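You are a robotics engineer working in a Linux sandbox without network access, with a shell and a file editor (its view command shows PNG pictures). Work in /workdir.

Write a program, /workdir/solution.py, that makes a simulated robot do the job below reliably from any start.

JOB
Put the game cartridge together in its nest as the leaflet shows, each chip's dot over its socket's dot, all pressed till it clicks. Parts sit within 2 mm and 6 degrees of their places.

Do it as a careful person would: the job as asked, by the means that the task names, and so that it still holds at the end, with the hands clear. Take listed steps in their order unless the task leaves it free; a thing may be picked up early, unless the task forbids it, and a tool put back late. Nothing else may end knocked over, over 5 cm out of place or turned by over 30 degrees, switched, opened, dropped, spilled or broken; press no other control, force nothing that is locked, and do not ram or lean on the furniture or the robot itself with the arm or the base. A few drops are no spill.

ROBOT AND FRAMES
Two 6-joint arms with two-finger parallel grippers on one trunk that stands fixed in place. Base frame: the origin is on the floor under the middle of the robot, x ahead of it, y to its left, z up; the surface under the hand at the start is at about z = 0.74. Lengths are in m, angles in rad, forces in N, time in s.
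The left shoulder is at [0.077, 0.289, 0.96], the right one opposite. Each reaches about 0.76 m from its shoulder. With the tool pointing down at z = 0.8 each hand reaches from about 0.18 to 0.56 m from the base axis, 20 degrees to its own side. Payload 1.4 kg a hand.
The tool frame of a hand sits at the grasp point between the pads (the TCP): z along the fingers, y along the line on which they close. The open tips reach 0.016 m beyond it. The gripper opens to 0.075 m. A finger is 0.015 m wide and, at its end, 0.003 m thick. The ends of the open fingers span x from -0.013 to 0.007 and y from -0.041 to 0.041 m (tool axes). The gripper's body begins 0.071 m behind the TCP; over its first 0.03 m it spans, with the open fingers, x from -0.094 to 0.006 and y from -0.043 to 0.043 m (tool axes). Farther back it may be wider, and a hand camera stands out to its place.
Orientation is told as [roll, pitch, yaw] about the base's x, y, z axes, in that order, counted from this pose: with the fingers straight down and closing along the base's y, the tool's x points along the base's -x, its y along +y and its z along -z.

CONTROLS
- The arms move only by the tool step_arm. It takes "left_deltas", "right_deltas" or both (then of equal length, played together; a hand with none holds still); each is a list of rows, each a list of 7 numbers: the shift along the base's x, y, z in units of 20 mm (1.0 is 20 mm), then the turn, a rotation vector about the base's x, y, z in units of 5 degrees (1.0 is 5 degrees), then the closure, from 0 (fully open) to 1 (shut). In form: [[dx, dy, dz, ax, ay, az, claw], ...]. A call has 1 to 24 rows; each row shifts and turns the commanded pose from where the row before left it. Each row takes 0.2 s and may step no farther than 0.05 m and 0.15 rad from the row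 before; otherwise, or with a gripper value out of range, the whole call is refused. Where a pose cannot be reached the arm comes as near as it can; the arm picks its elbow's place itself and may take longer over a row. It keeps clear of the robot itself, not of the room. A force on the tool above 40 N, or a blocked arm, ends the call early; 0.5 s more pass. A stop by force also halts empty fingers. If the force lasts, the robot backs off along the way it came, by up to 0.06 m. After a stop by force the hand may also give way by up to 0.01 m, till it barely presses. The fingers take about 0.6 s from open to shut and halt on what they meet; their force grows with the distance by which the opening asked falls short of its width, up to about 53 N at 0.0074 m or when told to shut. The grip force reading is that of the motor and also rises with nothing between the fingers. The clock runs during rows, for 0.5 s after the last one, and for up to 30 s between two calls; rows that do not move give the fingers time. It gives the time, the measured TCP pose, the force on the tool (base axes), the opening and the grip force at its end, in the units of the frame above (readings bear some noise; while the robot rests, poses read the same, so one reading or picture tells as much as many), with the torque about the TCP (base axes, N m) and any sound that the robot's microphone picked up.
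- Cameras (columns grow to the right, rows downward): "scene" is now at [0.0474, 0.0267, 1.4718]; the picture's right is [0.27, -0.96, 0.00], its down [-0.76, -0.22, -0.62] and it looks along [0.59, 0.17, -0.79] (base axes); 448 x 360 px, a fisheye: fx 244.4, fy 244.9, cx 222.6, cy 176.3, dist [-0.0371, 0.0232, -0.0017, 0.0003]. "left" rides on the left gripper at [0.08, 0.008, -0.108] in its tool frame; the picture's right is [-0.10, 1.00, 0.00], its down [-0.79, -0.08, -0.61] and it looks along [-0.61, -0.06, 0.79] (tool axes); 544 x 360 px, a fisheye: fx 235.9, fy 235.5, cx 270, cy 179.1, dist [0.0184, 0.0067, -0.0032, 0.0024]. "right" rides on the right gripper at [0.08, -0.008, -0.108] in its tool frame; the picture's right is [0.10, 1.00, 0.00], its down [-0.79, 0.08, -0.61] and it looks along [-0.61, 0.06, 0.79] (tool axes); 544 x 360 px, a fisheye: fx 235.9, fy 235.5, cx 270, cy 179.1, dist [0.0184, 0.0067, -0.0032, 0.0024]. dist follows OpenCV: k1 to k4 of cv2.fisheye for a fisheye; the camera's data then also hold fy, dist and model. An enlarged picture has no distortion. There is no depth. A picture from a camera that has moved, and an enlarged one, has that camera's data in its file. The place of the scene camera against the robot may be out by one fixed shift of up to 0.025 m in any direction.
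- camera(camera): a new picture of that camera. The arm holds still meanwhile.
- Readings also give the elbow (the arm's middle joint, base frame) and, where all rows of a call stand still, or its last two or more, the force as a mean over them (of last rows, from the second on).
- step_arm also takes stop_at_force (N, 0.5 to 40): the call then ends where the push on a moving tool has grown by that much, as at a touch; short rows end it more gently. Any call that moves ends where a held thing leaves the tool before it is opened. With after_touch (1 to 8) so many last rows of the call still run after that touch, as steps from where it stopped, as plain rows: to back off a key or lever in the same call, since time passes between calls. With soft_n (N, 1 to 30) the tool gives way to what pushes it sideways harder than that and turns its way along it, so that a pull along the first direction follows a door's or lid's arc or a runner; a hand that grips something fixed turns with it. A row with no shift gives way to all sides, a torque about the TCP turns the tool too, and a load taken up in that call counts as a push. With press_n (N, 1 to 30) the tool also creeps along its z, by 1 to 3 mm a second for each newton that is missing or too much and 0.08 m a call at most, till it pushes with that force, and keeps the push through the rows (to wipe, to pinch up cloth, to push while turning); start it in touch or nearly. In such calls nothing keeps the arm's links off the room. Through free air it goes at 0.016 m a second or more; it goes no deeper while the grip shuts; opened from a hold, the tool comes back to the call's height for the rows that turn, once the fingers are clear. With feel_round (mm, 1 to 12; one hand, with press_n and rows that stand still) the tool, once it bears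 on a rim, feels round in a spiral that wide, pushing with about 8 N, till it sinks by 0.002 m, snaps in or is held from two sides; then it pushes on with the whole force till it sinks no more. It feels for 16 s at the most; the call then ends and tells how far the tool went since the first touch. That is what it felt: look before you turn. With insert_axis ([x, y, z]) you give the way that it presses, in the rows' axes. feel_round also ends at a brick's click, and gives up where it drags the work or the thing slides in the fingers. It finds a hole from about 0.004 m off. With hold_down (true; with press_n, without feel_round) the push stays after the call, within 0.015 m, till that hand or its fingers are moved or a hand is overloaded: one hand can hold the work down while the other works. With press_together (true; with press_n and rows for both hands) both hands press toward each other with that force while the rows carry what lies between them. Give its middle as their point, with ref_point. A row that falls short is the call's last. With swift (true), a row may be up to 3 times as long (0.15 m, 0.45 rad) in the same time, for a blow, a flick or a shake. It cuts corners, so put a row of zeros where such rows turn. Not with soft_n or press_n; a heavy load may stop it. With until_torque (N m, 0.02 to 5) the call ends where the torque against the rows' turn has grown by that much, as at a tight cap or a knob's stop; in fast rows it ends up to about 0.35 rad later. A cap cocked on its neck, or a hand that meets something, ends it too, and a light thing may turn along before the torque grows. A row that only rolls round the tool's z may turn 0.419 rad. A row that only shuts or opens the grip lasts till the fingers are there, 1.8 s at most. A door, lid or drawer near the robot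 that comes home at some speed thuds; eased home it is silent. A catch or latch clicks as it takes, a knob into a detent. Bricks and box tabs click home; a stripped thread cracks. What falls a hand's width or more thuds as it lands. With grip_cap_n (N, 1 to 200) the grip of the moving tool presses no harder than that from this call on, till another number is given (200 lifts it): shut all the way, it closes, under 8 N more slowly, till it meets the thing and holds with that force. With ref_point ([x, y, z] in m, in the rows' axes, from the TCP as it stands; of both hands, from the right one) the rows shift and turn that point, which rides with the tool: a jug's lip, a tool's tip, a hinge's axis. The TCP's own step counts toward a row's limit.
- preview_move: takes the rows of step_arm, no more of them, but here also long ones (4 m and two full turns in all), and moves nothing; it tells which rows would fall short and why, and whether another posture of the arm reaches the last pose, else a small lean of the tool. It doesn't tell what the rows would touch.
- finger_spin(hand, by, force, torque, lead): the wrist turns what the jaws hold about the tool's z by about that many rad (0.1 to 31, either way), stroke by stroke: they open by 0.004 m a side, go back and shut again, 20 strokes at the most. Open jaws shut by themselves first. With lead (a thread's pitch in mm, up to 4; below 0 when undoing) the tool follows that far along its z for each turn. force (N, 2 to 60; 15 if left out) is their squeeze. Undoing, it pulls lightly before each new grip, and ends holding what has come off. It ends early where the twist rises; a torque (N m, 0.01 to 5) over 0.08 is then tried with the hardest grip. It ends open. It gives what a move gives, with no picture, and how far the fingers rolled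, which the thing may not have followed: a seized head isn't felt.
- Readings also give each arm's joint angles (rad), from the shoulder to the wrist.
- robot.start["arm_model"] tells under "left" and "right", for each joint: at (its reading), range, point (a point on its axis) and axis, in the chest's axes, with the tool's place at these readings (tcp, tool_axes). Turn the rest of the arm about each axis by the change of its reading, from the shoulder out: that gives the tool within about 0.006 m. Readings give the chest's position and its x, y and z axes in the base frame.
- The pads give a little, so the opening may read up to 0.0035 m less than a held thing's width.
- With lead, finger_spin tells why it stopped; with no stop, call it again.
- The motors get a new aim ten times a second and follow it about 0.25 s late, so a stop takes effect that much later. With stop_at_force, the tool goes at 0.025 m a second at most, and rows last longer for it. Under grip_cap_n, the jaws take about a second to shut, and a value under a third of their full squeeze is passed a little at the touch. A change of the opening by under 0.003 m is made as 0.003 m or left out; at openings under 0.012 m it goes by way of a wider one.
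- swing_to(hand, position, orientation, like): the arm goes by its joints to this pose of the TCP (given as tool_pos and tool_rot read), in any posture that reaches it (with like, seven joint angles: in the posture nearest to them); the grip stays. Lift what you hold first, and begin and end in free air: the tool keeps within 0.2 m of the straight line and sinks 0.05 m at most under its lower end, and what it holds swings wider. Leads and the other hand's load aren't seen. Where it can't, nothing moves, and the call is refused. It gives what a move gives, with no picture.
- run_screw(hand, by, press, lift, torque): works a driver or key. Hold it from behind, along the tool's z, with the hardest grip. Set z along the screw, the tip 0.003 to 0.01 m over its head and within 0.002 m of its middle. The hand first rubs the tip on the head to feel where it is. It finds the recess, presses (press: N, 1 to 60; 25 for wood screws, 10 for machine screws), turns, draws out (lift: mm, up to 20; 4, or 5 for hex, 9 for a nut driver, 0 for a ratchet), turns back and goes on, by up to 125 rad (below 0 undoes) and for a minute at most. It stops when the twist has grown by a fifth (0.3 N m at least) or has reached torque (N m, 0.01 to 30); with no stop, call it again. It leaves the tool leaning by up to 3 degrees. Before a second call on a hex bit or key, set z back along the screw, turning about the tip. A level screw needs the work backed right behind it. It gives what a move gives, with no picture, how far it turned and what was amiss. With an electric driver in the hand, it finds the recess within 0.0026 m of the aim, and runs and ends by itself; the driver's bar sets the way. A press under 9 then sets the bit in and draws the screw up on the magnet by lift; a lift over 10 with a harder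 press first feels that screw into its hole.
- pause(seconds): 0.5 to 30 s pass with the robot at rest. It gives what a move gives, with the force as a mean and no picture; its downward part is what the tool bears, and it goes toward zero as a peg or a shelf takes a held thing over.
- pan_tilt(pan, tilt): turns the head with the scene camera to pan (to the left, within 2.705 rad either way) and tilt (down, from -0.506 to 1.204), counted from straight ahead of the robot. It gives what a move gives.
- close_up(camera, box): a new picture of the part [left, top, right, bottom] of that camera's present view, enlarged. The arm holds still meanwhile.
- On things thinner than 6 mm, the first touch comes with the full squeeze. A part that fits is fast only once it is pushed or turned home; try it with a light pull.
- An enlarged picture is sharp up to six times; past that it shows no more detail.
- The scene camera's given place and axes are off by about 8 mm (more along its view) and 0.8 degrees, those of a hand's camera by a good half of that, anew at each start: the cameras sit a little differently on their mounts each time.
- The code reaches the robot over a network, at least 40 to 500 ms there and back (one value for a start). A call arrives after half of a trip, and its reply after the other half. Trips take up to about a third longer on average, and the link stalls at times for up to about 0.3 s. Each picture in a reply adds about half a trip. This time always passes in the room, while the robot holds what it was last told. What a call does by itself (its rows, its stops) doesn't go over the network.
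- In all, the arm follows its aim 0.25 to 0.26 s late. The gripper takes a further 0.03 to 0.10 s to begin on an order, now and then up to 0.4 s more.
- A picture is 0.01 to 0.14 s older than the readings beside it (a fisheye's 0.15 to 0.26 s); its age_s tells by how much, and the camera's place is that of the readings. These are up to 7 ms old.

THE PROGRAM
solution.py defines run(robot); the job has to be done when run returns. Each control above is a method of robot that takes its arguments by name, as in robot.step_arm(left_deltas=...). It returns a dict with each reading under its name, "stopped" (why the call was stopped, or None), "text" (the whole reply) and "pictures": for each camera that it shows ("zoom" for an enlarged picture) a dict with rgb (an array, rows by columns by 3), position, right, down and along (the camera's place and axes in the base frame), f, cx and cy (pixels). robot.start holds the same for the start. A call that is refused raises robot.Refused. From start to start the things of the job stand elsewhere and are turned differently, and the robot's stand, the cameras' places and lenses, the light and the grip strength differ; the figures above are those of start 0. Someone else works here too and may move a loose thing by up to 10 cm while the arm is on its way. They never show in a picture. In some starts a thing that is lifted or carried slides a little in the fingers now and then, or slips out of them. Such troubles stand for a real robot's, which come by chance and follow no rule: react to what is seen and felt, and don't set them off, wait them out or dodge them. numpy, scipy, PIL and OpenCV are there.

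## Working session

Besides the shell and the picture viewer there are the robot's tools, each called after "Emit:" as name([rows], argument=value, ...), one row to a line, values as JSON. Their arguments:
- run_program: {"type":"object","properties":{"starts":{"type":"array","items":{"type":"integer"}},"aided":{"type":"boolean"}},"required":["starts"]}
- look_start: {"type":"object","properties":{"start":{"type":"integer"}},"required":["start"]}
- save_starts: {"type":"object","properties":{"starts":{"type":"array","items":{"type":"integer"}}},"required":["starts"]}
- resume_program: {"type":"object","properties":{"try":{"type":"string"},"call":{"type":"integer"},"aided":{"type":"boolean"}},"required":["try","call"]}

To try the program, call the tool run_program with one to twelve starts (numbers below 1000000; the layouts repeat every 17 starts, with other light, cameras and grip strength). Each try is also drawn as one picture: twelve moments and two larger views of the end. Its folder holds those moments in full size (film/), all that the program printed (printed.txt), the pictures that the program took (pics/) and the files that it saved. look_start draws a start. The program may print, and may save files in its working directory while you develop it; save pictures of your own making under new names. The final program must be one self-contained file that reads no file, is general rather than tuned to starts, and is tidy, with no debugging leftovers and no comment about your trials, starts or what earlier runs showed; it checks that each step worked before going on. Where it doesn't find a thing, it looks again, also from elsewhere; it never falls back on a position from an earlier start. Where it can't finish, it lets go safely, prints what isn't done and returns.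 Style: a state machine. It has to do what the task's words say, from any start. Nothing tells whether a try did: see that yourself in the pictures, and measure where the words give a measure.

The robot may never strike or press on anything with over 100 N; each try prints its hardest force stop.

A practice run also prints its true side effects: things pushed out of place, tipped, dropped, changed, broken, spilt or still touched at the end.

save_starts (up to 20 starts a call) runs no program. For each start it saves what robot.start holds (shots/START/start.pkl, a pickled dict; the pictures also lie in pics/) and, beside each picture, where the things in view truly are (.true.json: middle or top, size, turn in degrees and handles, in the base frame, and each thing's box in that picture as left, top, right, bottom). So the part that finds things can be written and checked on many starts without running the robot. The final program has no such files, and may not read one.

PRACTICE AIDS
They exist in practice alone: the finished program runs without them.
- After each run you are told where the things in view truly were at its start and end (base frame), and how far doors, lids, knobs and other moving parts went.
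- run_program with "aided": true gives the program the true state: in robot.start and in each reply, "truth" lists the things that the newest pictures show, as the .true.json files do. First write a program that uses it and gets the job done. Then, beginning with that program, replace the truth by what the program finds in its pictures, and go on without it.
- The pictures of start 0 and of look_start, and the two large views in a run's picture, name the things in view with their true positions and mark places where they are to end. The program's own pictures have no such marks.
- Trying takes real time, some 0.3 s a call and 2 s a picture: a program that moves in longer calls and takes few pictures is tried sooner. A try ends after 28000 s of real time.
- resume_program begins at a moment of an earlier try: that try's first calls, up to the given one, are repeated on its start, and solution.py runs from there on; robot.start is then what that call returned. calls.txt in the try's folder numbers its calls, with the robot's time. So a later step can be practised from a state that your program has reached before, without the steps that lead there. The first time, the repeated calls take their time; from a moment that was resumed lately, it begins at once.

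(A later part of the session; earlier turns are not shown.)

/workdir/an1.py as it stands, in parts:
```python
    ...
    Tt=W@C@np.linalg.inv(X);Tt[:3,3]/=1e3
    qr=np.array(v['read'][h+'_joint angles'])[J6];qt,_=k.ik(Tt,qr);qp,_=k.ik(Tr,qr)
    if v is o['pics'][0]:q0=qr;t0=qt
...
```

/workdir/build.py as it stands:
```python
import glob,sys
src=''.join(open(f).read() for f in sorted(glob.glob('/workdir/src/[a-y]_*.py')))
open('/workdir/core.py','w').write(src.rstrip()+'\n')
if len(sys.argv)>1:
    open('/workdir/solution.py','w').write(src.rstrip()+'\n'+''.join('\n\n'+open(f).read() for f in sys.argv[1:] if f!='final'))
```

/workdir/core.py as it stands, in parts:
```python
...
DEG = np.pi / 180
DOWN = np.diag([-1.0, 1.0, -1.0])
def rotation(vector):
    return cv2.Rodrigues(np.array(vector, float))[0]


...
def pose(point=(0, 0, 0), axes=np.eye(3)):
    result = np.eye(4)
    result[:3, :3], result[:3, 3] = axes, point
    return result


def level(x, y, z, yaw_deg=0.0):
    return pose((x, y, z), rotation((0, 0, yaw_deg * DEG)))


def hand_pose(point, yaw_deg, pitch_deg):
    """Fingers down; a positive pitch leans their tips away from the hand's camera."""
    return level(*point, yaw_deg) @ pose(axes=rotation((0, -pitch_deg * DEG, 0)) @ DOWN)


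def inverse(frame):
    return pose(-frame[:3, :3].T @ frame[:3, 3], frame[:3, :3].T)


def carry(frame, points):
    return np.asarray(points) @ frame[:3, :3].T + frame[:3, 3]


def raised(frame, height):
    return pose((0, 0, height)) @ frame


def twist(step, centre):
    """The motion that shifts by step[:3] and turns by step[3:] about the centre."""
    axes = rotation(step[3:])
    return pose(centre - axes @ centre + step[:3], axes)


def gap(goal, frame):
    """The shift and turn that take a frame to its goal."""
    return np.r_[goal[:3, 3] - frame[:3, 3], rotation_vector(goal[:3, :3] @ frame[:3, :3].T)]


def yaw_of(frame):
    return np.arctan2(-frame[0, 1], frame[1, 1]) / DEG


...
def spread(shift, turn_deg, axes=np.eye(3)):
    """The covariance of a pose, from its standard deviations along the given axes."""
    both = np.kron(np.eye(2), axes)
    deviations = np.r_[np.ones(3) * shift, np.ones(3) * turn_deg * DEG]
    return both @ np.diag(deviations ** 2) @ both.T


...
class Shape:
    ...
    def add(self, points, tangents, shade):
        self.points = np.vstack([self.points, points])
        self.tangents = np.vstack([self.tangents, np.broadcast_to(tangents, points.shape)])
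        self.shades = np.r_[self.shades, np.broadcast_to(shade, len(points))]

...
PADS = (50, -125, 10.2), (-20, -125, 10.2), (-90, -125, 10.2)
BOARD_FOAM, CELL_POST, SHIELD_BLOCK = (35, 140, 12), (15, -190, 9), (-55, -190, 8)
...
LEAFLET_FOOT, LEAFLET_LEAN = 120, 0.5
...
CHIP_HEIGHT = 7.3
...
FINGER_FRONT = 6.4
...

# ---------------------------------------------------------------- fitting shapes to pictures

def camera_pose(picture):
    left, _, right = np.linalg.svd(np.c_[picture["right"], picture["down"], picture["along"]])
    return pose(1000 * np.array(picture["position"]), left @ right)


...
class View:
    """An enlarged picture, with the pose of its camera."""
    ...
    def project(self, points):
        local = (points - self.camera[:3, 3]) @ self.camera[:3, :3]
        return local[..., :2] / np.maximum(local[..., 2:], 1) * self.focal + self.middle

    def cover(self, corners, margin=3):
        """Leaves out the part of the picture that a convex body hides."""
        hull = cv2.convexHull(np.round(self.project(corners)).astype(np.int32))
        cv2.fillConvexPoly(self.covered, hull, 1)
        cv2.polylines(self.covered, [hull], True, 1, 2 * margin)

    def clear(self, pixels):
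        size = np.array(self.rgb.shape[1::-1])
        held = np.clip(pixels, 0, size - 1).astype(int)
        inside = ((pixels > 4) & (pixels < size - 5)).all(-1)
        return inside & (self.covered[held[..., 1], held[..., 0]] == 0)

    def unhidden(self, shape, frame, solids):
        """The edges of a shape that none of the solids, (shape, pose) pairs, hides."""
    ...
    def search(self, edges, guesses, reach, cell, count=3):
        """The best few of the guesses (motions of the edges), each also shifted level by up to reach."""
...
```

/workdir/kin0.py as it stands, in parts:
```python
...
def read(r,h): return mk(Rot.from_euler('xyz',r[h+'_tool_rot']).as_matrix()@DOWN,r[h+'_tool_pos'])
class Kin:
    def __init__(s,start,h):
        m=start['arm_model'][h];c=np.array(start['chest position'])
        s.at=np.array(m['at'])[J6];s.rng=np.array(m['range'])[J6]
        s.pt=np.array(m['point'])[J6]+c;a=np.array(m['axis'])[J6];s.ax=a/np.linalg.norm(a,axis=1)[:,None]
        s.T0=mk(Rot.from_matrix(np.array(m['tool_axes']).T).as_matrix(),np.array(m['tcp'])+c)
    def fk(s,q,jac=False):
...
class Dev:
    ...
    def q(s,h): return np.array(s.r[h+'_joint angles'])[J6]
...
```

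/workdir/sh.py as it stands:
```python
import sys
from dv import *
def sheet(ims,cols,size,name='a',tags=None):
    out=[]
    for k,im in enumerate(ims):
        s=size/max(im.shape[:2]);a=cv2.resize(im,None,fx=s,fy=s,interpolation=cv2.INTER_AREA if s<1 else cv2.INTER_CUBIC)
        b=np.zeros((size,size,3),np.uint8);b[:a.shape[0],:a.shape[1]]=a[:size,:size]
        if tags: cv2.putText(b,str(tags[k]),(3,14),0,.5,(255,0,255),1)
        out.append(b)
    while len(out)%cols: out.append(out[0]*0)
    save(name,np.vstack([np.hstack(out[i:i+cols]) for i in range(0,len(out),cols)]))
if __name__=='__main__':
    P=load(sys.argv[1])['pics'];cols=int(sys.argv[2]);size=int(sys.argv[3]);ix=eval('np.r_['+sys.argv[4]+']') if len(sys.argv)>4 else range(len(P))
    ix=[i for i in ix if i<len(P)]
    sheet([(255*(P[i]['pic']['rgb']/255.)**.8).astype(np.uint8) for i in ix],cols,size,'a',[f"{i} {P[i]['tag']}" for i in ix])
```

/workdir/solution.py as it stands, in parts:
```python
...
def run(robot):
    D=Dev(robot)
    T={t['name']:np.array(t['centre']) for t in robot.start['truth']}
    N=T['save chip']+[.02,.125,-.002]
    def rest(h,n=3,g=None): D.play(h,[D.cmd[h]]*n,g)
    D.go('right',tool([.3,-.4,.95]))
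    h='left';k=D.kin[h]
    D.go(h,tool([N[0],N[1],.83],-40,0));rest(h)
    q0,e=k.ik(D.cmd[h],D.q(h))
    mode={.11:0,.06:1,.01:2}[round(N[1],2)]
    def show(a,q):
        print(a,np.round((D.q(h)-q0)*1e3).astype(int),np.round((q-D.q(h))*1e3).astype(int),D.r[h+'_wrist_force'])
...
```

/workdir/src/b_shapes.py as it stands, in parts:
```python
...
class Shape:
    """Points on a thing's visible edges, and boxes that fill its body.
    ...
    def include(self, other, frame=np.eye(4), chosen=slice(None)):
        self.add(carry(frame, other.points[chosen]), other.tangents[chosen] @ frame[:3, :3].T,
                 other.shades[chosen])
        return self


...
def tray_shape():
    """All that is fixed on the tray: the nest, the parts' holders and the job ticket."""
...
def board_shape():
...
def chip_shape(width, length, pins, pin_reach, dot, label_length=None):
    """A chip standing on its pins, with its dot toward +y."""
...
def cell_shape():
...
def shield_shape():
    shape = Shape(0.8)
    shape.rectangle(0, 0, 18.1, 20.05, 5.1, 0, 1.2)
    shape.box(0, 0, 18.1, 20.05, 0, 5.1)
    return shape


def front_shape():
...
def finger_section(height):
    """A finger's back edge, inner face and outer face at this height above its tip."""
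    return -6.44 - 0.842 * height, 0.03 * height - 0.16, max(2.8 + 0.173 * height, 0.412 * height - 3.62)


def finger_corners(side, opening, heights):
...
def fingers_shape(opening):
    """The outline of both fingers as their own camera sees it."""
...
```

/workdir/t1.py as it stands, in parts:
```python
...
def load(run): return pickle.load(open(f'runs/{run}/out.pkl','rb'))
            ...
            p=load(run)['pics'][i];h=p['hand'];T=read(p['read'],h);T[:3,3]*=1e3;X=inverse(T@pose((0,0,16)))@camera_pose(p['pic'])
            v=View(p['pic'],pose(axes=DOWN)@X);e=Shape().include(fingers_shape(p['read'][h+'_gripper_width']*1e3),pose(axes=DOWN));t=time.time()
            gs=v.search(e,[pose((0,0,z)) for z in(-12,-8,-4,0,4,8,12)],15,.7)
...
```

```bash
cd /workdir/src; cat > d_arm.py <<'E'
# ---------------------------------------------------------------- the arms

JOINTS = [0, 1, 3, 4, 5, 6]
TCP_TO_TIPS = pose((0, 0, 16))
FULL_OPENING = 75.0
ROW_SHIFT, ROW_TURN, ROWS_PER_CALL = 45.0, 0.14, 24


class Chain:
    """An arm's kinematics in the robot's base frame, for many postures at once."""

    def __init__(self, start, side):
        model, chest = start["arm_model"][side], np.array(start["chest position"])
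        self.zero = np.array(model["at"])[JOINTS]
        self.pivots = 1000 * (np.array(model["point"])[JOINTS] + chest)
        axes = np.array(model["axis"])[JOINTS]
        self.axes = axes / np.linalg.norm(axes, axis=1)[:, None]
        left, _, right = np.linalg.svd(np.array(model["tool_axes"]).T)
        self.tips = pose(1000 * (np.array(model["tcp"]) + chest), left @ right) @ TCP_TO_TIPS
        self.low, self.high = np.array(model["range"])[JOINTS].T + [[0.04], [-0.04]]
        self.low[2] = 0.38  # keeps the elbow bent

    def forward(self, angles):
        """The fingertips' poses and their Jacobians."""
        angles = np.asarray(angles)
        frame = np.broadcast_to(np.eye(4), angles.shape[:-1] + (4, 4))
        axes, pivots = [], []
        for k, (axis, pivot) in enumerate(zip(self.axes, self.pivots)):
            axes.append(frame[..., :3, :3] @ axis)
            pivots.append(frame[..., :3, :3] @ pivot + frame[..., :3, 3])
            spin = np.zeros((4, 4))
            spin[:3, :3], spin[:3, 3] = np.cross(np.eye(3), axis), np.cross(pivot, axis)
            angle = (angles[..., k] - self.zero[k])[..., None, None]
            frame = frame @ (np.eye(4) + np.sin(angle) * spin + (1 - np.cos(angle)) * spin @ spin)
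        frame = frame @ self.tips
        axes, pivots = np.stack(axes, -2), np.stack(pivots, -2)
        columns = np.concatenate([np.cross(axes, frame[..., None, :3, 3] - pivots), axes], -1)
        return frame, np.swapaxes(columns, -1, -2)

    def first_guess(self, goals):
        def bearing(vectors):
            return np.arctan2(vectors[..., 1], vectors[..., 0])

        def wrapped(angle):
            return (angle + np.pi) % (2 * np.pi) - np.pi

        upright = np.array([0, 0.7, 1.4, 0.9, np.pi / 2, 0])
        frame, jacobian = self.forward(upright)
        swing = wrapped(bearing(goals[:, :3, 3] - self.pivots[0]) - bearing(frame[:3, 3] - self.pivots[0]))
        roll = wrapped(bearing(goals[:, :3, 1]) - bearing(frame[:3, 1]) - swing)
        angles = np.tile(upright, (len(goals), 1))
        angles[:, 0], angles[:, 5] = swing * jacobian[5, 0], roll * jacobian[5, 5]
        return angles

    def solve(self, goals, offsets, angles=None):
        """Joint readings for the goals, given the joints' offsets, and whether each is reached."""
        angles = self.first_guess(goals) if angles is None else angles
        scale = np.array([1, 1, 1, 200, 200, 200])
        for _ in range(25):
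            frames, jacobians = self.forward(angles + offsets)
            turn = np.cross(frames[:, :3, :3], goals[:, :3, :3], axis=1).sum(2) / 2
            errors = np.c_[goals[:, :3, 3] - frames[:, :3, 3], turn] * scale
            if np.abs(errors).max() < 0.01:
                break
            transposed = np.swapaxes(jacobians, 1, 2) * scale
            normal = transposed @ np.swapaxes(transposed, 1, 2) + 20 * np.eye(6)
            steps = np.linalg.solve(normal, transposed @ errors[..., None])[..., 0]
            steps /= np.maximum(1, np.abs(steps).max(1, keepdims=True) / 0.4)
            angles = np.clip(angles + steps, self.low, self.high)
        return angles, np.abs(errors).max(1) < 0.5


class Arm:
    """One arm: where its fingertips truly are, and how to move its soft, sticky joints.

    A Kalman filter holds the errors of the six joint readings and of the base's place
    on the tray (x, y, z, yaw); every picture of known things corrects them.
    """

    LEAST_STEP = np.array([4, 7, 6, 7, 4.5, 6]) / 1000
    STEP_SCATTER = np.array([1.5, 2.5, 2.5, 2.5, 2, 2]) / 1000

    def __init__(self, robot, side):
        self.robot, self.side, self.chain = robot, side, Chain(robot.start, side)
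        self.reading = robot.start
        self.aim = self.angles
        self.closure = 0.0
        self.lag = np.array([[-7, -26, -13, -15, -11, -10], [7, 18, 10, 8, 11, 10]]) / 1000
        self.base = np.eye(4)
        self.errors = np.zeros(10)
        self.doubt = np.diag(np.r_[0.015, 0.02, 0.02, 0.04, 0.04, 0.04, 20, 20, 8, 0.02] ** 2)
        self.seen_at = self.angles
        self.camera = None
        self.mount_known = False
        self.sounds = []

    @property
    def angles(self):
        return np.array(self.reading[self.side + "_joint angles"])[JOINTS]

    @property
    def opening(self):
        return 1000 * self.reading[self.side + "_gripper_width"]

    def footing(self):
        return pose(self.errors[6:9], rotation((0, 0, self.errors[9]))) @ self.base

    def tips_and_jacobian(self):
        frame, jacobian = self.chain.forward(self.angles + self.errors[:6])
        footing = self.footing()
        return footing @ frame, np.kron(np.eye(2), footing[:3, :3]) @ jacobian

    @property
    def tips(self):
        return self.tips_and_jacobian()[0]

    def solve(self, goals, angles=None):
        return self.chain.solve(inverse(self.footing()) @ np.array(goals), self.errors[:6], angles)

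    # The filter

    def sensitivity(self):
        tips, jacobian = self.tips_and_jacobian()
        swing = np.r_[np.cross((0, 0, 1), tips[:3, 3] - self.errors[6:9]), 0, 0, 1]
        return np.c_[jacobian, np.eye(6)[:, :3], swing]

    def expect(self):
        """The covariance of the fingertips' pose, grown by the way since the last picture."""
        way = np.abs(self.angles - self.seen_at)
        self.seen_at = self.angles
        self.doubt[:6, :6] += np.diag(0.002 ** 2 + (0.015 * way) ** 2 + (0.01 * np.linalg.norm(way)) ** 2)
        sensitivity = self.sensitivity()
        return sensitivity @ self.doubt @ sensitivity.T

    def correct(self, tips, information):
        sensitivity = self.sensitivity()
        shared = self.doubt @ sensitivity.T
        expected = sensitivity @ shared
        for _ in range(3):
            self.errors += shared @ np.linalg.solve(expected, gap(tips, self.tips))
        self.doubt -= shared @ np.linalg.solve(np.eye(6) + information @ expected, information) @ shared.T

    # Motion

    def send(self, rows, **options):
        self.reading = self.robot.step_arm(**{self.side + "_deltas": np.array(rows).tolist()}, **options)
        self.sounds += [line for line in self.reading["text"].splitlines() if "click" in line]

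    def play(self, aims, rest=1, **options):
        """Leads the joints' aims through the given postures, a row or more for each."""
        rows = []
        for aim in list(aims) + [aims[-1]] * rest:
            for count in itertools.count(1):
                frames = self.chain.forward(np.linspace(self.aim, aim, count + 1))[0] @ inverse(TCP_TO_TIPS)
                steps = np.array([gap(after, before) for before, after in zip(frames, frames[1:])])
                if (np.linalg.norm(steps.reshape(-1, 2, 3), axis=2) < (ROW_SHIFT, ROW_TURN)).all():
                    break
            rows += [np.r_[step[:3] / 20, step[3:] / (5 * DEG), self.closure] for step in steps]
            self.aim = aim
        for first in range(0, len(rows), ROWS_PER_CALL):
            self.send(rows[first:first + ROWS_PER_CALL], **options)
            if self.reading["stopped"] or "out of reach" in self.reading["text"]:
                self.aim = self.angles
                return False
        return True

    def follow(self, postures, rest=1, free=True):
        """Takes the joints through the postures, leading each by what friction holds it back."""
        way = np.diff(np.vstack([self.angles, postures]), axis=0)
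        lead = np.where(way > 0, self.lag[1], self.lag[0])
        done = self.play(postures + np.where(np.abs(way) > 1e-4, lead, self.lag.mean(0)), rest)
        if done and free:
            self.learn_lag(self.angles - postures[0] + way[0], way[-1])
        return done

    def learn_lag(self, moved, last_way):
        for joint in np.flatnonzero((np.abs(moved) > 0.003) & (np.abs(last_way) > 1e-4)):
            sense = int(last_way[joint] > 0)
            surprise = np.clip((self.aim - self.angles)[joint] - self.lag[sense, joint], -0.02, 0.02)
            self.lag[:, joint] += 0.2 * surprise
            self.lag[sense, joint] += 0.2 * surprise

    def line_to(self, goal, start, speed):
        """Postures along a straight line, slowing toward its end, and whether that is reached."""
        (end,), (reached,) = self.solve([goal])
        origin = self.footing() @ self.chain.forward(start + self.errors[:6])[0]
        length = np.linalg.norm(goal[:3, 3] - origin[:3, 3])
        count = int(np.ceil(max(1, length / (0.2 * speed), 1.25 * np.abs(end - start).max() / ROW_TURN)))
        shares = np.r_[np.arange(1, count), count - 0.25, count][:, None] / count
        postures = start + shares * (end - start)
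        frames = self.footing() @ self.chain.forward(postures + self.errors[:6])[0]
        frames[:, :3, 3] = origin[:3, 3] + shares * (goal[:3, 3] - origin[:3, 3])
        return self.solve(frames, postures)[0], reached

    def move(self, *goals, speed=150, free=True):
        """Straight from goal to goal. Tells whether the last one could be reached."""
        postures, reached = self.angles[None], False
        for goal in goals:
            line, reached = self.line_to(goal, postures[-1], speed)
            postures = np.vstack([postures, line])
        return self.follow(postures[1:], free=free) and reached

    def nudge(self, wanted, tolerance, free=True):
        """One small step by the wanted shift and turn, with the joints that can do it best."""
        jacobian = self.tips_and_jacobian()[1]
        weighted, target = tolerance @ jacobian, tolerance @ wanted
        best_cost, best = target @ target, np.zeros(6)
        for chosen in itertools.product((False, True), repeat=6):
            moving, step = np.array(chosen), np.zeros(6)
            if moving.any():
                step[moving] = np.linalg.lstsq(weighted[:, moving], target, rcond=None)[0]
                step = np.sign(step) * np.maximum(np.abs(step), self.LEAST_STEP)
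                cost = ((weighted @ step - target) ** 2).sum() + ((weighted * self.STEP_SCATTER * moving) ** 2).sum()
                if cost < best_cost:
                    best_cost, best = cost, step
        if best.any():
            self.follow((self.angles + best)[None], free=free)
        return best.any()

    def set_opening(self, opening, **options):
        self.closure = float(np.clip(1 - opening / FULL_OPENING, 0, 1))
        self.play([self.aim], **options)


E
cat > e_bench.py <<'E'
# ---------------------------------------------------------------- what stands where

MAT_HEIGHT = 748.0
NEAR_BOX, WIDE_BOX = [180, 55, 360, 235], [130, 0, 410, 280]


class Trouble(Exception):
    """A step did not work."""


class Part:
    def __init__(self, name, shape, size, holder, seat, turns=1):
        self.name, self.shape, self.size = name, shape, np.array(size)
        self.holder, self.seat, self.turns = holder, seat, turns
        self.pose = None
        self.hand = None
        self.in_hand = None
        self.seated = False


def make_parts():
    """The parts in the leaflet's order. Seats are on the board, but for its own and the shell's."""
    return [
        Part("board", board_shape(), (51, 90, 1.6), BOARD_FOAM, level(0, 0, 11.5)),
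        Part("game chip", chip_shape(13.86, 40.4, 16, 7.89, 17.92, 31.77), (15.8, 40.4, CHIP_HEIGHT),
             PADS[0], level(13.5, 8, 2.6)),
        Part("save chip", chip_shape(13.86, 30.3, 12, 7.89, 12.83, 21.63), (15.8, 30.3, CHIP_HEIGHT),
             PADS[1], level(-13.5, 13, 2.6)),
        Part("lock chip", chip_shape(6.5, 20.1, 8, 4.11, 7.75), (8.2, 20.1, CHIP_HEIGHT),
             PADS[2], level(-13, -11.5, 2.6, 90)),
        Part("coin cell", cell_shape(), (20, 20, 3.2), CELL_POST, level(13, -28, 2.8), turns=36),
        Part("tin shield", shield_shape(), (18.1, 20.05, 5.1), SHIELD_BLOCK, level(-14, -30.5, 1.6), turns=2),
        Part("front shell", front_shape(), (58, 100, 12), None, level(0, 0, 13.8)),
    ]


class Bench:
    """The tray and its parts, and the looking that keeps their places up to date."""

    def __init__(self, robot):
        self.robot, self.tray, self.parts = robot, tray_shape(), make_parts()
        self.arms = [Arm(robot, side) for side in ("left", "right")]
        self.head = None

    def solids(self, without=None):
        placed = [part for part in self.parts if part.pose is not None and part is not without]
        return [(self.tray, np.eye(4))] + [(part.shape, part.pose) for part in placed]

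    def edges_of(self, view, shape, frame):
        edges = view.unhidden(shape, frame, self.solids())
        return Shape().include(edges, chosen=view.clear(view.project(edges.points)))

    def landmarks(self, view):
        edges = view.unhidden(self.tray, np.eye(4), self.solids())
        for part in self.parts:
            if part.pose is not None and part.hand is None:
                edges.include(view.unhidden(part.shape, part.pose, self.solids()))
        return edges

    def enlarge(self, camera, box):
        return self.robot.close_up(camera=camera, box=box)["pictures"]["zoom"]

    # The head's camera

    def head_view(self, point, half_width):
        """An enlarged picture around a point on the tray."""
        lens = self.robot.start["pictures"]["scene"]
        ray = carry(inverse(self.head), point)
        off_axis = np.hypot(ray[0], ray[1]) + 1e-9
        middle = np.array([lens["cx"], lens["cy"]]) + lens["f"] * np.arctan2(off_axis, ray[2]) * ray[:2] / off_axis
        half = lens["f"] * half_width / np.linalg.norm(ray)
        middle = np.clip(middle, half, np.array(lens["rgb"].shape[1::-1]) - half)
        return View(self.enlarge("scene", np.r_[middle - half, middle + half].round().astype(int).tolist()), self.head)

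    def find_tray(self, pan):
        self.robot.pan_tilt(pan=pan, tilt=1.08)
        picture = self.enlarge("scene", [114, 70, 334, 290])
        given = camera_pose(picture)
        ahead = given[:3, 3] + given[:3, 2] * (MAT_HEIGHT - given[2, 3]) / given[2, 2]
        view = View(picture, inverse(pose(ahead)) @ given)
        edges = view.unhidden(self.tray, np.eye(4), self.solids())
        guesses = view.search(edges, [level(0, 0, 0, yaw) for yaw in range(-44, 45, 2)], 260, 2.5)
        fits = [view.fit(edges, np.zeros(3), spread((400, 400, 20), (1, 1, 40)), guess) for guess in guesses]
        self.head = inverse(max(fits, key=lambda fit: fit.matched).motion) @ view.camera
        view = self.head_view((-25, -45, 0), 135)
        fit = self.register(view, np.zeros(3), spread(15, 1.5))
        self.head = view.camera
        seen = given @ inverse(self.head)
        for arm in self.arms:
            arm.base = inverse(level(seen[0, 3], seen[1, 3], MAT_HEIGHT, yaw_of(seen)))
        return fit.quality > 0.45

    # The hands' cameras

    def register(self, view, centre, doubt):
        """Corrects the view's camera so that the known things lie where it shows them."""
        edges = self.landmarks(view)
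        pixels, size = view.project(edges.points), view.rgb.shape[0]
        edges = Shape().include(edges, chosen=(np.abs(pixels - size / 2) < 0.6 * size).all(1))
        fits = [view.fit(edges, centre, doubt)]
        reach, rise, yaw = np.sqrt([doubt[0, 0] + doubt[1, 1], doubt[2, 2], doubt[5, 5]])
        if fits[0].quality < 0.6 or reach > 1.5:
            inside = Shape().include(edges, chosen=view.clear(view.project(edges.points)))
            heights, yaws = (np.arange(-(n := min(3, round(2 * s / step))), n + 1) * step
                             for s, step in ((rise, 5), (yaw, 0.03)))
            guesses = [twist(np.array([0, 0, z, 0, 0, a]), centre) for z in heights for a in yaws]
            for guess in view.search(inside, guesses, 6 + 3 * reach, 1.0 if reach < 10 else 1.5):
                fits.append(view.fit(edges, centre, doubt, guess, (14, 10, 7, 5, 4, 3, 2, 2)))
        fit = max(fits, key=lambda fit: fit.matched)
        if fit.quality > 0.4:
            view.camera = inverse(fit.motion) @ view.camera
        return fit

    def calibrate(self, arm):
        """Finds where the hand's camera sits, from the fingers in its picture."""
        picture, upright = self.enlarge(arm.side, NEAR_BOX), pose(axes=DOWN)
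        view = View(picture, upright @ inverse(arm.chain.forward(arm.angles)[0]) @ camera_pose(picture))
        edges = Shape().include(fingers_shape(arm.opening), upright)
        guesses = view.search(edges, [pose((0, 0, z)) for z in range(-16, 17, 4)], 22, 0.7)
        fit = max((view.fit(edges, np.zeros(3), spread(8, 0.5), guess) for guess in guesses),
                  key=lambda fit: fit.matched)
        arm.camera = upright @ inverse(fit.motion) @ view.camera
        return fit.quality > 0.65

    def look(self, arm, box=NEAR_BOX):
        """A picture from the hand, which corrects the hand's place. None if it shows nothing known."""
        tips = arm.tips
        view = View(self.enlarge(arm.side, box), tips @ arm.camera)
        for side, heights in itertools.product((-1, 1), ((-0.3, 27), (27, 85))):
            view.cover(carry(tips, finger_corners(side, arm.opening, heights)))
        view.cover(carry(tips, list(itertools.product((7, -90), (-65, 65), (-80, -100)))))
        self.carry_along(arm)
        fit = self.register(view, tips[:3, 3], arm.expect())
        if fit.quality <= 0.4:
            return None
        arm.correct(view.camera @ inverse(arm.camera), fit.information)
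        self.carry_along(arm)
        return view

    def carry_along(self, arm):
        for part in self.parts:
            if part.hand is arm:
                part.pose = arm.tips @ part.in_hand

    def refit(self, view, part, doubt, reaches=(7, 5, 4, 3, 2, 2)):
        """Corrects a part's pose within the doubt. Tells how well it then matches the picture."""
        fit = view.fit(self.edges_of(view, part.shape, part.pose), carry(part.pose, (0, 0, part.size[2])), doubt,
                       reaches=reaches)
        if fit.quality > 0.4:
            part.pose = fit.motion @ part.pose
        return fit.quality

    def seek(self, view, part, point, reach, cell):
        """Poses of a level part near a point, turned any way, with their fits: the best first."""
        frame = pose(point)
        edges = Shape().include(part.shape, frame)
        step = min(6, np.degrees(2.5 * cell / (part.size[1] / 2)))
        guesses = [frame @ level(0, 0, 0, yaw) @ inverse(frame) for yaw in np.arange(0, 360 / part.turns, step)]
        found = []
        for guess in view.search(edges, guesses, reach, cell, 4):
            place = guess @ frame
            fit = view.fit(view.unhidden(part.shape, place, [(part.shape, place)]), place[:3, 3],
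                           spread((3, 3, 0.3), (0.3, 0.3, 5)), reaches=(5, 4, 3, 2, 2))
            found.append((fit.motion @ place, fit))
        return sorted(found, key=lambda entry: -entry[1].matched)


E
cd ..; python3 build.py; cat > t2.py <<'E'
from t1 import *
s=pickle.load(open('shots/0/start.pkl','rb'))
class R:
    start=s
    def step_arm(self,**k): print(np.array(list(k.values())[0]));return {**s,'stopped':None}
b=Bench(R());a=b.arms[0];print(a.tips)
a.base=inverse(level(360,10,748))
t=time.time();G=[hand_pose((35,140,12),y,p) for y in(-180,-90,0,90) for p in range(-20,46,5)];q,ok=a.solve(G);print(ok.reshape(4,-1).astype(int),time.time()-t)
t=time.time();q,ok=a.solve(G*50);print(time.time()-t)
t=time.time();a.move(hand_pose((35,140,60),90,0));print(time.time()-t)
t=time.time();a.nudge(np.array([1,0,0,0,0,0]),np.diag(1/np.array([.3,.3,1,.03,.03,.01])));print(time.time()-t)
E
python3 t2.py
```

```text
[[ -1.     0.01  -0.   311.22]
 [  0.01   1.    -0.01 114.86]
 [  0.    -0.01  -1.   950.51]
 [  0.     0.     0.     1.  ]]
[[0 0 0 0 0 0 0 0 0 0 0 0 0 0]
 [1 1 1 1 1 1 1 1 1 1 1 1 1 1]
 [1 1 1 1 1 1 1 1 1 1 1 1 1 1]
 [1 1 1 1 1 1 1 1 0 0 0 0 0 0]] 0.015841007232666016
0.19550752639770508
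[[ 0.25  0.13 -0.5   0.1   0.03  0.85  0.  ]
 [ 0.24  0.14 -0.51  0.1   0.03  0.85  0.  ]
 [ 0.33  0.16 -0.6   0.02 -0.01  1.51  0.  ]
 [ 0.33  0.16 -0.6   0.02 -0.01  1.51  0.  ]
 [ 0.33  0.16 -0.6   0.02 -0.01  1.51  0.  ]
 [ 0.33  0.16 -0.6   0.02 -0.01  1.51  0.  ]
 [ 0.33  0.16 -0.6   0.02 -0.01  1.51  0.  ]
 [ 0.33  0.16 -0.6   0.02 -0.01  1.51  0.  ]
 [ 0.33  0.16 -0.6   0.02 -0.01  1.51  0.  ]
 [ 0.33  0.16 -0.59  0.02 -0.02  1.51  0.  ]
 [ 0.33  0.16 -0.59  0.02 -0.02  1.51  0.  ]
 [ 0.33  0.15 -0.59  0.02 -0.02  1.51  0.  ]
 [ 0.25  0.12 -0.45  0.02 -0.01  1.13  0.  ]
 [ 0.08  0.04 -0.15  0.01 -0.    0.38  0.  ]
 [ 0.    0.    0.    0.    0.    0.    0.  ]]
0.014429330825805664
[[-0.26 -0.39  0.6  -0.02 -0.   -1.5   0.  ]
 [-0.29 -0.35  0.61 -0.02 -0.01 -1.5   0.  ]
 [-0.31 -0.31  0.62 -0.02 -0.01 -1.5   0.  ]
 [-0.33 -0.26  0.63 -0.02 -0.01 -1.5   0.  ]
 [-0.35 -0.22  0.63 -0.01 -0.01 -1.5   0.  ]
 [-0.36 -0.18  0.64 -0.01 -0.01 -1.5   0.  ]
 [-0.36 -0.13  0.64 -0.01 -0.01 -1.5   0.  ]
 [-0.37 -0.09  0.65 -0.01 -0.01 -1.5   0.  ]
 [-0.36 -0.06  0.65 -0.01 -0.01 -1.5   0.  ]
 [-0.36 -0.02  0.65 -0.   -0.02 -1.5   0.  ]
 [-0.35  0.01  0.65 -0.   -0.02 -1.5   0.  ]
 [-0.35  0.04  0.65 -0.   -0.02 -1.5   0.  ]
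 [ 0.    0.    0.    0.    0.    0.    0.  ]]
0.011420726776123047
```

```bash
cd /workdir; cat > an3.py <<'E'
from t1 import *
for run in ['005_start10','006_start10','006_start6','004_start0','004_start10']:
    o=load(run);D={}
    for h,c,g,r in o['log']:
        if h+'_mean force' not in r or 'reach' in r['text']: continue
        ch=Chain(o['start'],h);q=np.array(r[h+'_joint angles'])[JOINTS];T=c.copy();T[:3,3]*=1e3
        a,ok=ch.solve((T@TCP_TO_TIPS)[None],0,q[None])
        F,J=ch.forward(q);W=np.array(r[h+'_mean force']);Mo=np.array(r[h+'_moment'])*1e3+np.cross(-16*F[:3,2],W)
        if ok[0]:D.setdefault(h,[]).append(np.r_[a[0]-q,J.T@np.r_[W,Mo]/1e3])
    for h,d in D.items():
        d=np.array(d)
        if len(d)>5: print(run,h,len(d),[np.round(np.polyfit(d[:,j],d[:,6+j],1),2).tolist() for j in range(6)],np.round([np.corrcoef(d[:,j],d[:,6+j])[0,1] for j in range(6)],2))
E
python3 an3.py
```

```text
006_start10 left 25 [[1.61, -0.16], [-20.6, -0.09], [-37.38, 0.38], [-31.03, 0.28], [2.23, 0.02], [-3.21, -0.01]] [ 0.05 -0.33 -0.61 -0.76  0.17 -0.53]
```

```bash
cd /workdir; sed -i "s/if h+'_mean force' not in r or 'reach' in r\['text'\]: continue/if 'out of reach' in r['text']: break/; s/W=np.array(r\[h+'_mean force'\])/W=np.array(r.get(h+'_mean force',r[h+'_wrist_force']))/" an3.py; python3 an3.py; python3 - <<'E'
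from t1 import *
o=load('005_start10');print(len(o['log']));print(o['log'][5][3]['text'])
E
```

```text
005_start10 left 57 [[-25.66, 0.01], [-20.26, 0.01], [-28.88, 0.09], [-20.16, -0.07], [3.64, 0.02], [-5.85, -0.01]] [-0.65 -0.69 -0.43 -0.66  0.38 -0.87]
006_start10 left 26 [[2.02, -0.15], [-32.85, 0.1], [-51.65, 0.61], [-38.89, 0.33], [5.4, -0.02], [-3.7, -0.01]] [ 0.06 -0.45 -0.73 -0.86  0.44 -0.71]
006_start6 left 33 [[-33.93, 0.07], [-16.79, 0.07], [-48.96, 0.3], [-109.64, 0.91], [-4.13, 0.06], [-2.8, -0.01]] [-0.25 -0.08 -0.55 -0.83 -0.21 -0.48]
004_start10 left 19 [[-17.56, -0.09], [13.73, 0.16], [-76.61, 0.18], [20.34, 0.09], [1.49, 0.04], [-2.42, -0.01]] [-0.61  0.79 -0.87  0.65  0.28 -0.57]
58
time_s: 8.0
left_tool_pos: [0.4068, 0.1145, 0.8638]
left_tool_rot: [0.007, -0.159, -0.679]
left_wrist_force: [-0.1, 1.0, 0.4]
left_moment: [0.04, 0.01, 0.02]
left_gripper_width: 0.0751
left_finger_force: 0.0
left_joint angles: [0.503, 0.55, 0.0, 1.571, 0.862, 1.55, -0.175]
left_elbow: [0.1989, 0.224, 1.185]
right_tool_pos: [0.2993, -0.3628, 0.948]
right_tool_rot: [-0.002, 0.014, 0.008]
right_wrist_force: [2.6, -1.2, 1.3]
right_moment: [-0.03, 0.05, 0.06]
right_gripper_width: 0.0751
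right_finger_force: 0.1
right_joint angles: [-0.215, 0.089, 0.0, 1.862, 1.204, 1.574, -0.223]
right_elbow: [0.103, -0.309, 1.223]
left joints allow a turn about the tool's z of: [1.92, -2.269]
chest position: [0.0, 0.0001, 0.9599]
chest axes: [[1.0, 0.0, 0.0], [0.0, 1.0, 0.0], [0.0, 0.0, 1.0]]
head pan, tilt: [-0.103, 1.098]
```

```bash
cd /workdir/src; cat > f_plan.py <<'E'
# ---------------------------------------------------------------- choosing grips and ways

PITCHES = range(-20, 46, 5)
TRAVEL_HEIGHT = 42.0
RELAY_COST = 3.0


def tips_on(point, yaw_deg, pitch_deg, depth):
    """The hand that reaches the depth below a point, with the dipped part of its pads round it."""
    x, height = np.mgrid[-16:FINGER_FRONT:0.2, 0:12:0.2].reshape(2, -1)
    outline = (x > -6.44 - 0.842 * height) & (FINGER_FRONT - x + height > 0.9) & (x + 2.5 * height > -5.4)
    pad = carry(hand_pose((0, 0, 0), 0, pitch_deg), np.c_[x, 0 * x, -height][outline])
    lowest = pad[:, 2].min()
    middle = pad[pad[:, 2] < lowest + depth, 0].mean()
    return level(*point, yaw_deg) @ hand_pose((-middle, 0, -lowest - depth), 0, pitch_deg)


def hand_points(opening):
    """Points on the fingers, the gripper's body, the wrist and the camera."""
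    points = []
    for side, height in itertools.product((-1, 1), (0.6, 2, 4, 7, 11, 18, 27, 50)):
        back, inner, outer = finger_section(height)
        for x in np.linspace(back + 0.7, FINGER_FRONT - 0.3, 7 if height < 12 else 3):
            points += [(x, side * (opening / 2 + y), -height) for y in (inner, outer)]
    points += itertools.product((-94, -44, 6), (-55, 0, 55), (-87, -130))
    points += itertools.product((-85, -5), (-35, 35), (-190, -260))
    points += itertools.product((65, 105), (-30, 30), (-100, -135))
    return np.array(points)


class Grip:
    """A way for one arm to hold a part: the fingertips' pose in the part's frame."""

    def __init__(self, arm, tips, width, cost=0.0):
        self.arm, self.tips, self.width, self.cost = arm, tips, width, cost


class Planner:
    def __init__(self, bench):
        self.bench = bench

    def grips(self, part):
        grips = []
        for yaw, pitch, offset in itertools.product((0, 90, 180, 270), PITCHES, part.grip_offsets):
            width = part.size[1 - yaw // 90 % 2]
            if width < FULL_OPENING - 12:
                tips = tips_on((0, offset, part.size[2]), yaw, pitch, part.grip_depth)
                cost = (pitch / 25) ** 2 + abs(offset) / 15
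                grips += [Grip(arm, tips, width, cost) for arm in self.bench.arms]
        return grips

    def blocked(self, frames, opening, part=None):
        """Whether the hand, at each of these poses, would meet something other than the part."""
        points = hand_points(opening) @ np.swapaxes(frames[:, :3, :3], 1, 2) + frames[:, None, :3, 3]
        x, y, z = np.moveaxis(points, 2, 0)
        hit = (z < -0.3) | ((x > LEAFLET_FOOT + LEAFLET_LEAN * z - 6) & (np.abs(y) < 220) & (z < 270))
        for shape, place in self.bench.solids(without=part):
            local = carry(inverse(place), points)
            for low, high in shape.boxes:
                hit |= ((local > low - 0.3) & (local < high + (0.3, 0.3, -0.3))).all(2)
        return hit.any(1)

    def strain(self, arm, frames):
        """What it costs the arm to work at each of these poses; infinite out of its reach."""
        cost = np.zeros(len(frames))
        for height in 0, 20:
            angles, reached = arm.solve(raised(frames, height))
            room = np.minimum(angles - arm.chain.low, arm.chain.high - angles) / (0.15, 0.15, 0.45, 0.15, 0.15, 0.15)
            cost += np.where(reached, 1.2 * (np.maximum(0, 1 - room) ** 2).sum(1), np.inf)
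        return cost

    def costs(self, part, grips, places):
        """For each grip and each place of the part: the cost, and which of its like turns is meant."""
        turned = np.array([[place @ level(0, 0, 0, 360 * k / part.turns) for k in range(part.turns)] for place in places])
        costs = np.zeros((len(grips), len(places), part.turns))
        for arm, width in {(grip.arm, grip.width) for grip in grips}:
            chosen = [k for k, grip in enumerate(grips) if (grip.arm, grip.width) == (arm, width)]
            frames = np.array([turned @ grips[k].tips for k in chosen]).reshape(-1, 4, 4)
            cost = self.strain(arm, frames)
            open_to = np.flatnonzero(np.isfinite(cost))
            cost[open_to] += np.where(self.blocked(frames[open_to], width + 3.5, part), np.inf, 0)
            costs[chosen] = cost.reshape(len(chosen), len(places), part.turns)
        costs += np.array([grip.cost for grip in grips])[:, None, None] / 2
        return costs.min(2), turned[np.arange(len(places)), costs.argmin(2)]

    def relay_places(self, part):
        """Level places, turned every way, where the part may be put down to be taken anew."""
        others = [carry(place, box) for shape, place in self.bench.solids(without=part)
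                  for low, high in shape.boxes for box in [list(itertools.product(*zip(low, high)))]]
        low, high = np.min(others, 1)[:, :2], np.max(others, 1)[:, :2]
        room = np.hypot(*part.size[:2]) / 2 + 6
        spots = [(x, y, 0) for x, y in itertools.product((-120, -75), range(-175, 176, 35))
                 if np.linalg.norm(np.maximum(0, np.maximum(low - (x, y), (x, y) - high)), axis=1).min() > max(room, 28)]
        spots = sorted(spots, key=lambda spot: np.linalg.norm(spot))[:6]
        if part.holder in PADS:
            spots.append(part.holder)
        return [level(*spot, yaw) for spot in spots for yaw in range(0, 360 // part.turns, 30)]

    def route(self, part, seat, held=None):
        """The first leg of the best way to the seat: a grip, the part's pose in it, and where it goes."""
        grips = self.grips(part) + ([held] if held else [])
        places = [part.pose, seat]
        for widen in False, True:
            if widen:
                places += self.relay_places(part)
            costs, poses = self.costs(part, grips, places)
            if held:
                costs[:, 0] = np.inf
                costs[-1, 0] = 0
            legs = (costs[:, :, None] + costs[:, None]).min(0)
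            detour = np.array([np.linalg.norm(place[:3, 3] - part.pose[:3, 3]) / 400 for place in places])
            rest = np.full(len(places), np.inf)
            for _ in range(3):
                rest[1] = 0
                rest = RELAY_COST + detour + (legs + rest).min(1)
            rest[:2] = np.inf, 0
            totals = costs[:, :1] + costs + rest
            if totals.min() < RELAY_COST + 1:
                break
        if not np.isfinite(totals.min()):
            raise Trouble("no arm can bring it to its seat")
        grip, place = np.unravel_index(totals.argmin(), totals.shape)
        return grips[grip], poses[grip, 0], poses[grip, place], place == 1

    def viewpoint(self, point, height, arms=None):
        """An arm and a pose above a point from which its camera sees that point."""
        choices = list(itertools.product(range(-120, 121, 30), range(-15, 46, 10)))
        frames = np.array([hand_pose(np.add(point, (0, 0, height)), *choice) @ pose((-0.25 * height, 0, 0))
                           for choice in choices])
        best = np.inf, None, None
        for arm in arms or self.bench.arms:
            costs = self.strain(arm, frames) + np.where(self.blocked(frames, FULL_OPENING), np.inf, 0)
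            costs += [(pitch / 20) ** 2 + abs(yaw - yaw_of(arm.tips)) / 200 for yaw, pitch in choices]
            if costs.min() < best[0]:
                best = costs.min(), arm, frames[costs.argmin()]
        if best[1] is None:
            raise Trouble("no hand gets there to look")
        return best[1:]


E
python3 - <<'E'
s=open('/workdir/src/e_bench.py').read()
a=s.index('class Part:');b=s.index('class Bench:')
s=s[:a]+'''class Part:
    """A part of the cartridge. It looks the same at so many turns, and is gripped so deep."""

    def __init__(self, name, shape, size, holder, seat, grip_depth, turns=1, grip_offsets=(0,)):
        self.name, self.shape, self.size = name, shape, np.array(size)
        self.holder, self.seat, self.turns = holder, seat, turns
        self.grip_depth, self.grip_offsets = grip_depth, grip_offsets
        self.pose = None
        self.hand = None
        self.in_hand = None
        self.seated = False


def make_parts():
    """The parts in the leaflet's order. Seats are on the board, but for its own and the shell's."""
    return [
        Part("board", board_shape(), (51, 90, 1.6), BOARD_FOAM, level(0, 0, 11.5), 1.6),
        Part("game chip", chip_shape(13.86, 40.4, 16, 7.89, 17.92, 31.77), (15.8, 40.4, CHIP_HEIGHT),
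             PADS[0], level(13.5, 8, 2.6), 3.2),
        Part("save chip", chip_shape(13.86, 30.3, 12, 7.89, 12.83, 21.63), (15.8, 30.3, CHIP_HEIGHT),
             PADS[1], level(-13.5, 13, 2.6), 3.2),
        Part("lock chip", chip_shape(6.5, 20.1, 8, 4.11, 7.75), (8.2, 20.1, CHIP_HEIGHT),
             PADS[2], level(-13, -11.5, 2.6, 90), 3.2),
        Part("coin cell", cell_shape(), (20, 20, 3.2), CELL_POST, level(13, -28, 2.8), 2.6, turns=12),
        Part("tin shield", shield_shape(), (18.1, 20.05, 5.1), SHIELD_BLOCK, level(-14, -30.5, 1.6), 3.5, turns=2),
        Part("front shell", front_shape(), (58, 100, 12), None, level(0, 0, 13.8), 5.5, grip_offsets=(0, -18, 18)),
    ]


'''+s[b:]
open('/workdir/src/e_bench.py','w').write(s)
E
cd ..; python3 build.py; cat > t3.py <<'E'
from t1 import *
import json
for k in (0,1,2,3,4,5,8,9,10,12,14):
    s=pickle.load(open(f'shots/{k}/start.pkl','rb'))
    T={t['name']:t for t in json.load(open(f'shots/{k}/pics/000_scene.true.json'))['things']}
    N={0:(360,10),1:(360,110),2:(460,10),3:(460,-40),4:(510,-90),5:(510,10),8:(460,110),9:(460,60),10:(410,110),12:(360,-40),14:(510,60)}[k]
    class R: start=s
    b=Bench(R());pl=Planner(b)
    for a in b.arms:a.base=inverse(level(*N,748))
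    for p,y in zip(b.parts,(180,0,180,180,0,0)): p.pose=level(*p.holder,y)
    f=T.get('cartridge front shell');b.parts[6].pose=level(f['centre'][0]*1e3-N[0],f['centre'][1]*1e3-N[1],0,f['yaw']+90) if f else level(-110,0,0,40)
    out=f'{k} {N} ';t=time.time()
    for p in b.parts:
        seat=p.seat if p.name in('board','front shell') else b.parts[0].pose@p.seat
        out+=' | '+p.name[:2]
        for _ in range(4):
            try: g,a,e,done=pl.route(p,seat)
            except Trouble as x: out+=' FAIL';p.pose=seat;break
            out+=f" {g.arm.side[0]}{yaw_of(a@g.tips):.0f}>{yaw_of(e@g.tips):.0f}p{np.degrees(np.arcsin(-g.tips[2,0])):.0f}"+('' if done else f'@{e[0,3]:.0f},{e[1,3]:.0f}');p.pose=e
            if done:break
    print(out,round(time.time()-t,1))
E
python3 t3.py
```

```text
0 (360, 10)  | bo FAIL | ga r-0>-0p-0 | sa r-90>90p-15 | lo l-0>-90p-0 | co r-0>90p-0 | ti r90>90p-0 | fr l46>-90p-0 2.3
1 (360, 110)  | bo FAIL | ga l-0>-0p-0 | sa l-90>90p-15 | lo l-0>-90p-0 | co l30>-90p-0 | ti l-90>-90p-0 | fr l-32>-90p-0 2.3
2 (460, 10)  | bo FAIL | ga r-0>-0p15 | sa r-90>90p5 | lo r90>-0p5 | co r-90>90p5 | ti r90>90p-0 | fr l26>-90p5 1.9
3 (460, -40)  | bo FAIL | ga r90>90p5 | sa r-90>90p-0 | lo r90>-0p-0 | co r-0>90p-0 | ti r90>90p-0 | fr r-31>90p-0 2.3
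4 (510, -90)  | bo FAIL | ga r-90>-90p-5 | sa r-90>90p-0 | lo r90>-0p5 | co r30>-90p-0 | ti r90>90p-0 | fr r-42>90p5 1.9
5 (510, 10)  | bo FAIL | ga r-0>-0p25 | sa r90>-60p-0@-75,-70 l-60>-90p15 | lo r90>-0p15 | co r-60>90p25 | ti r90>90p15 | fr l4>90p-20 5.1
8 (460, 110)  | bo FAIL | ga l-0>-0p20 | sa l-90>90p5 | lo l-0>-90p-0 | co l-60>-90p25 | ti l-90>-90p10 | fr l27>90p-5 2.1
9 (460, 60)  | bo FAIL | ga r-0>-0p25 | sa r-0>120p-0@-20,-125 l-150>-90p-5 | lo l-0>-90p-0 | co r-60>90p15 | ti r90>90p10 | fr l-32>90p-20 4.6
10 (410, 110)  | bo FAIL | ga l-0>-0p10 | sa l-90>90p-5 | lo l-0>-90p-0 | co l60>-90p-5 | ti l-90>-90p5 | fr l-36>-90p-0 2.3
12 (360, -40)  | bo FAIL | ga r-0>-0p-0 | sa r-90>90p-0 | lo r90>-0p-0 | co r-0>90p-0 | ti r90>90p-0 | fr r32>90p-0 2.0
14 (510, 60)  | bo FAIL | ga r-0>-0p35 | sa r90>-60p-0@-75,-70 l-60>-90p5 | lo l-0>-90p10 | co r-60>90p30 | ti r90>90p25 | fr l-73>-90p10 5.0
```

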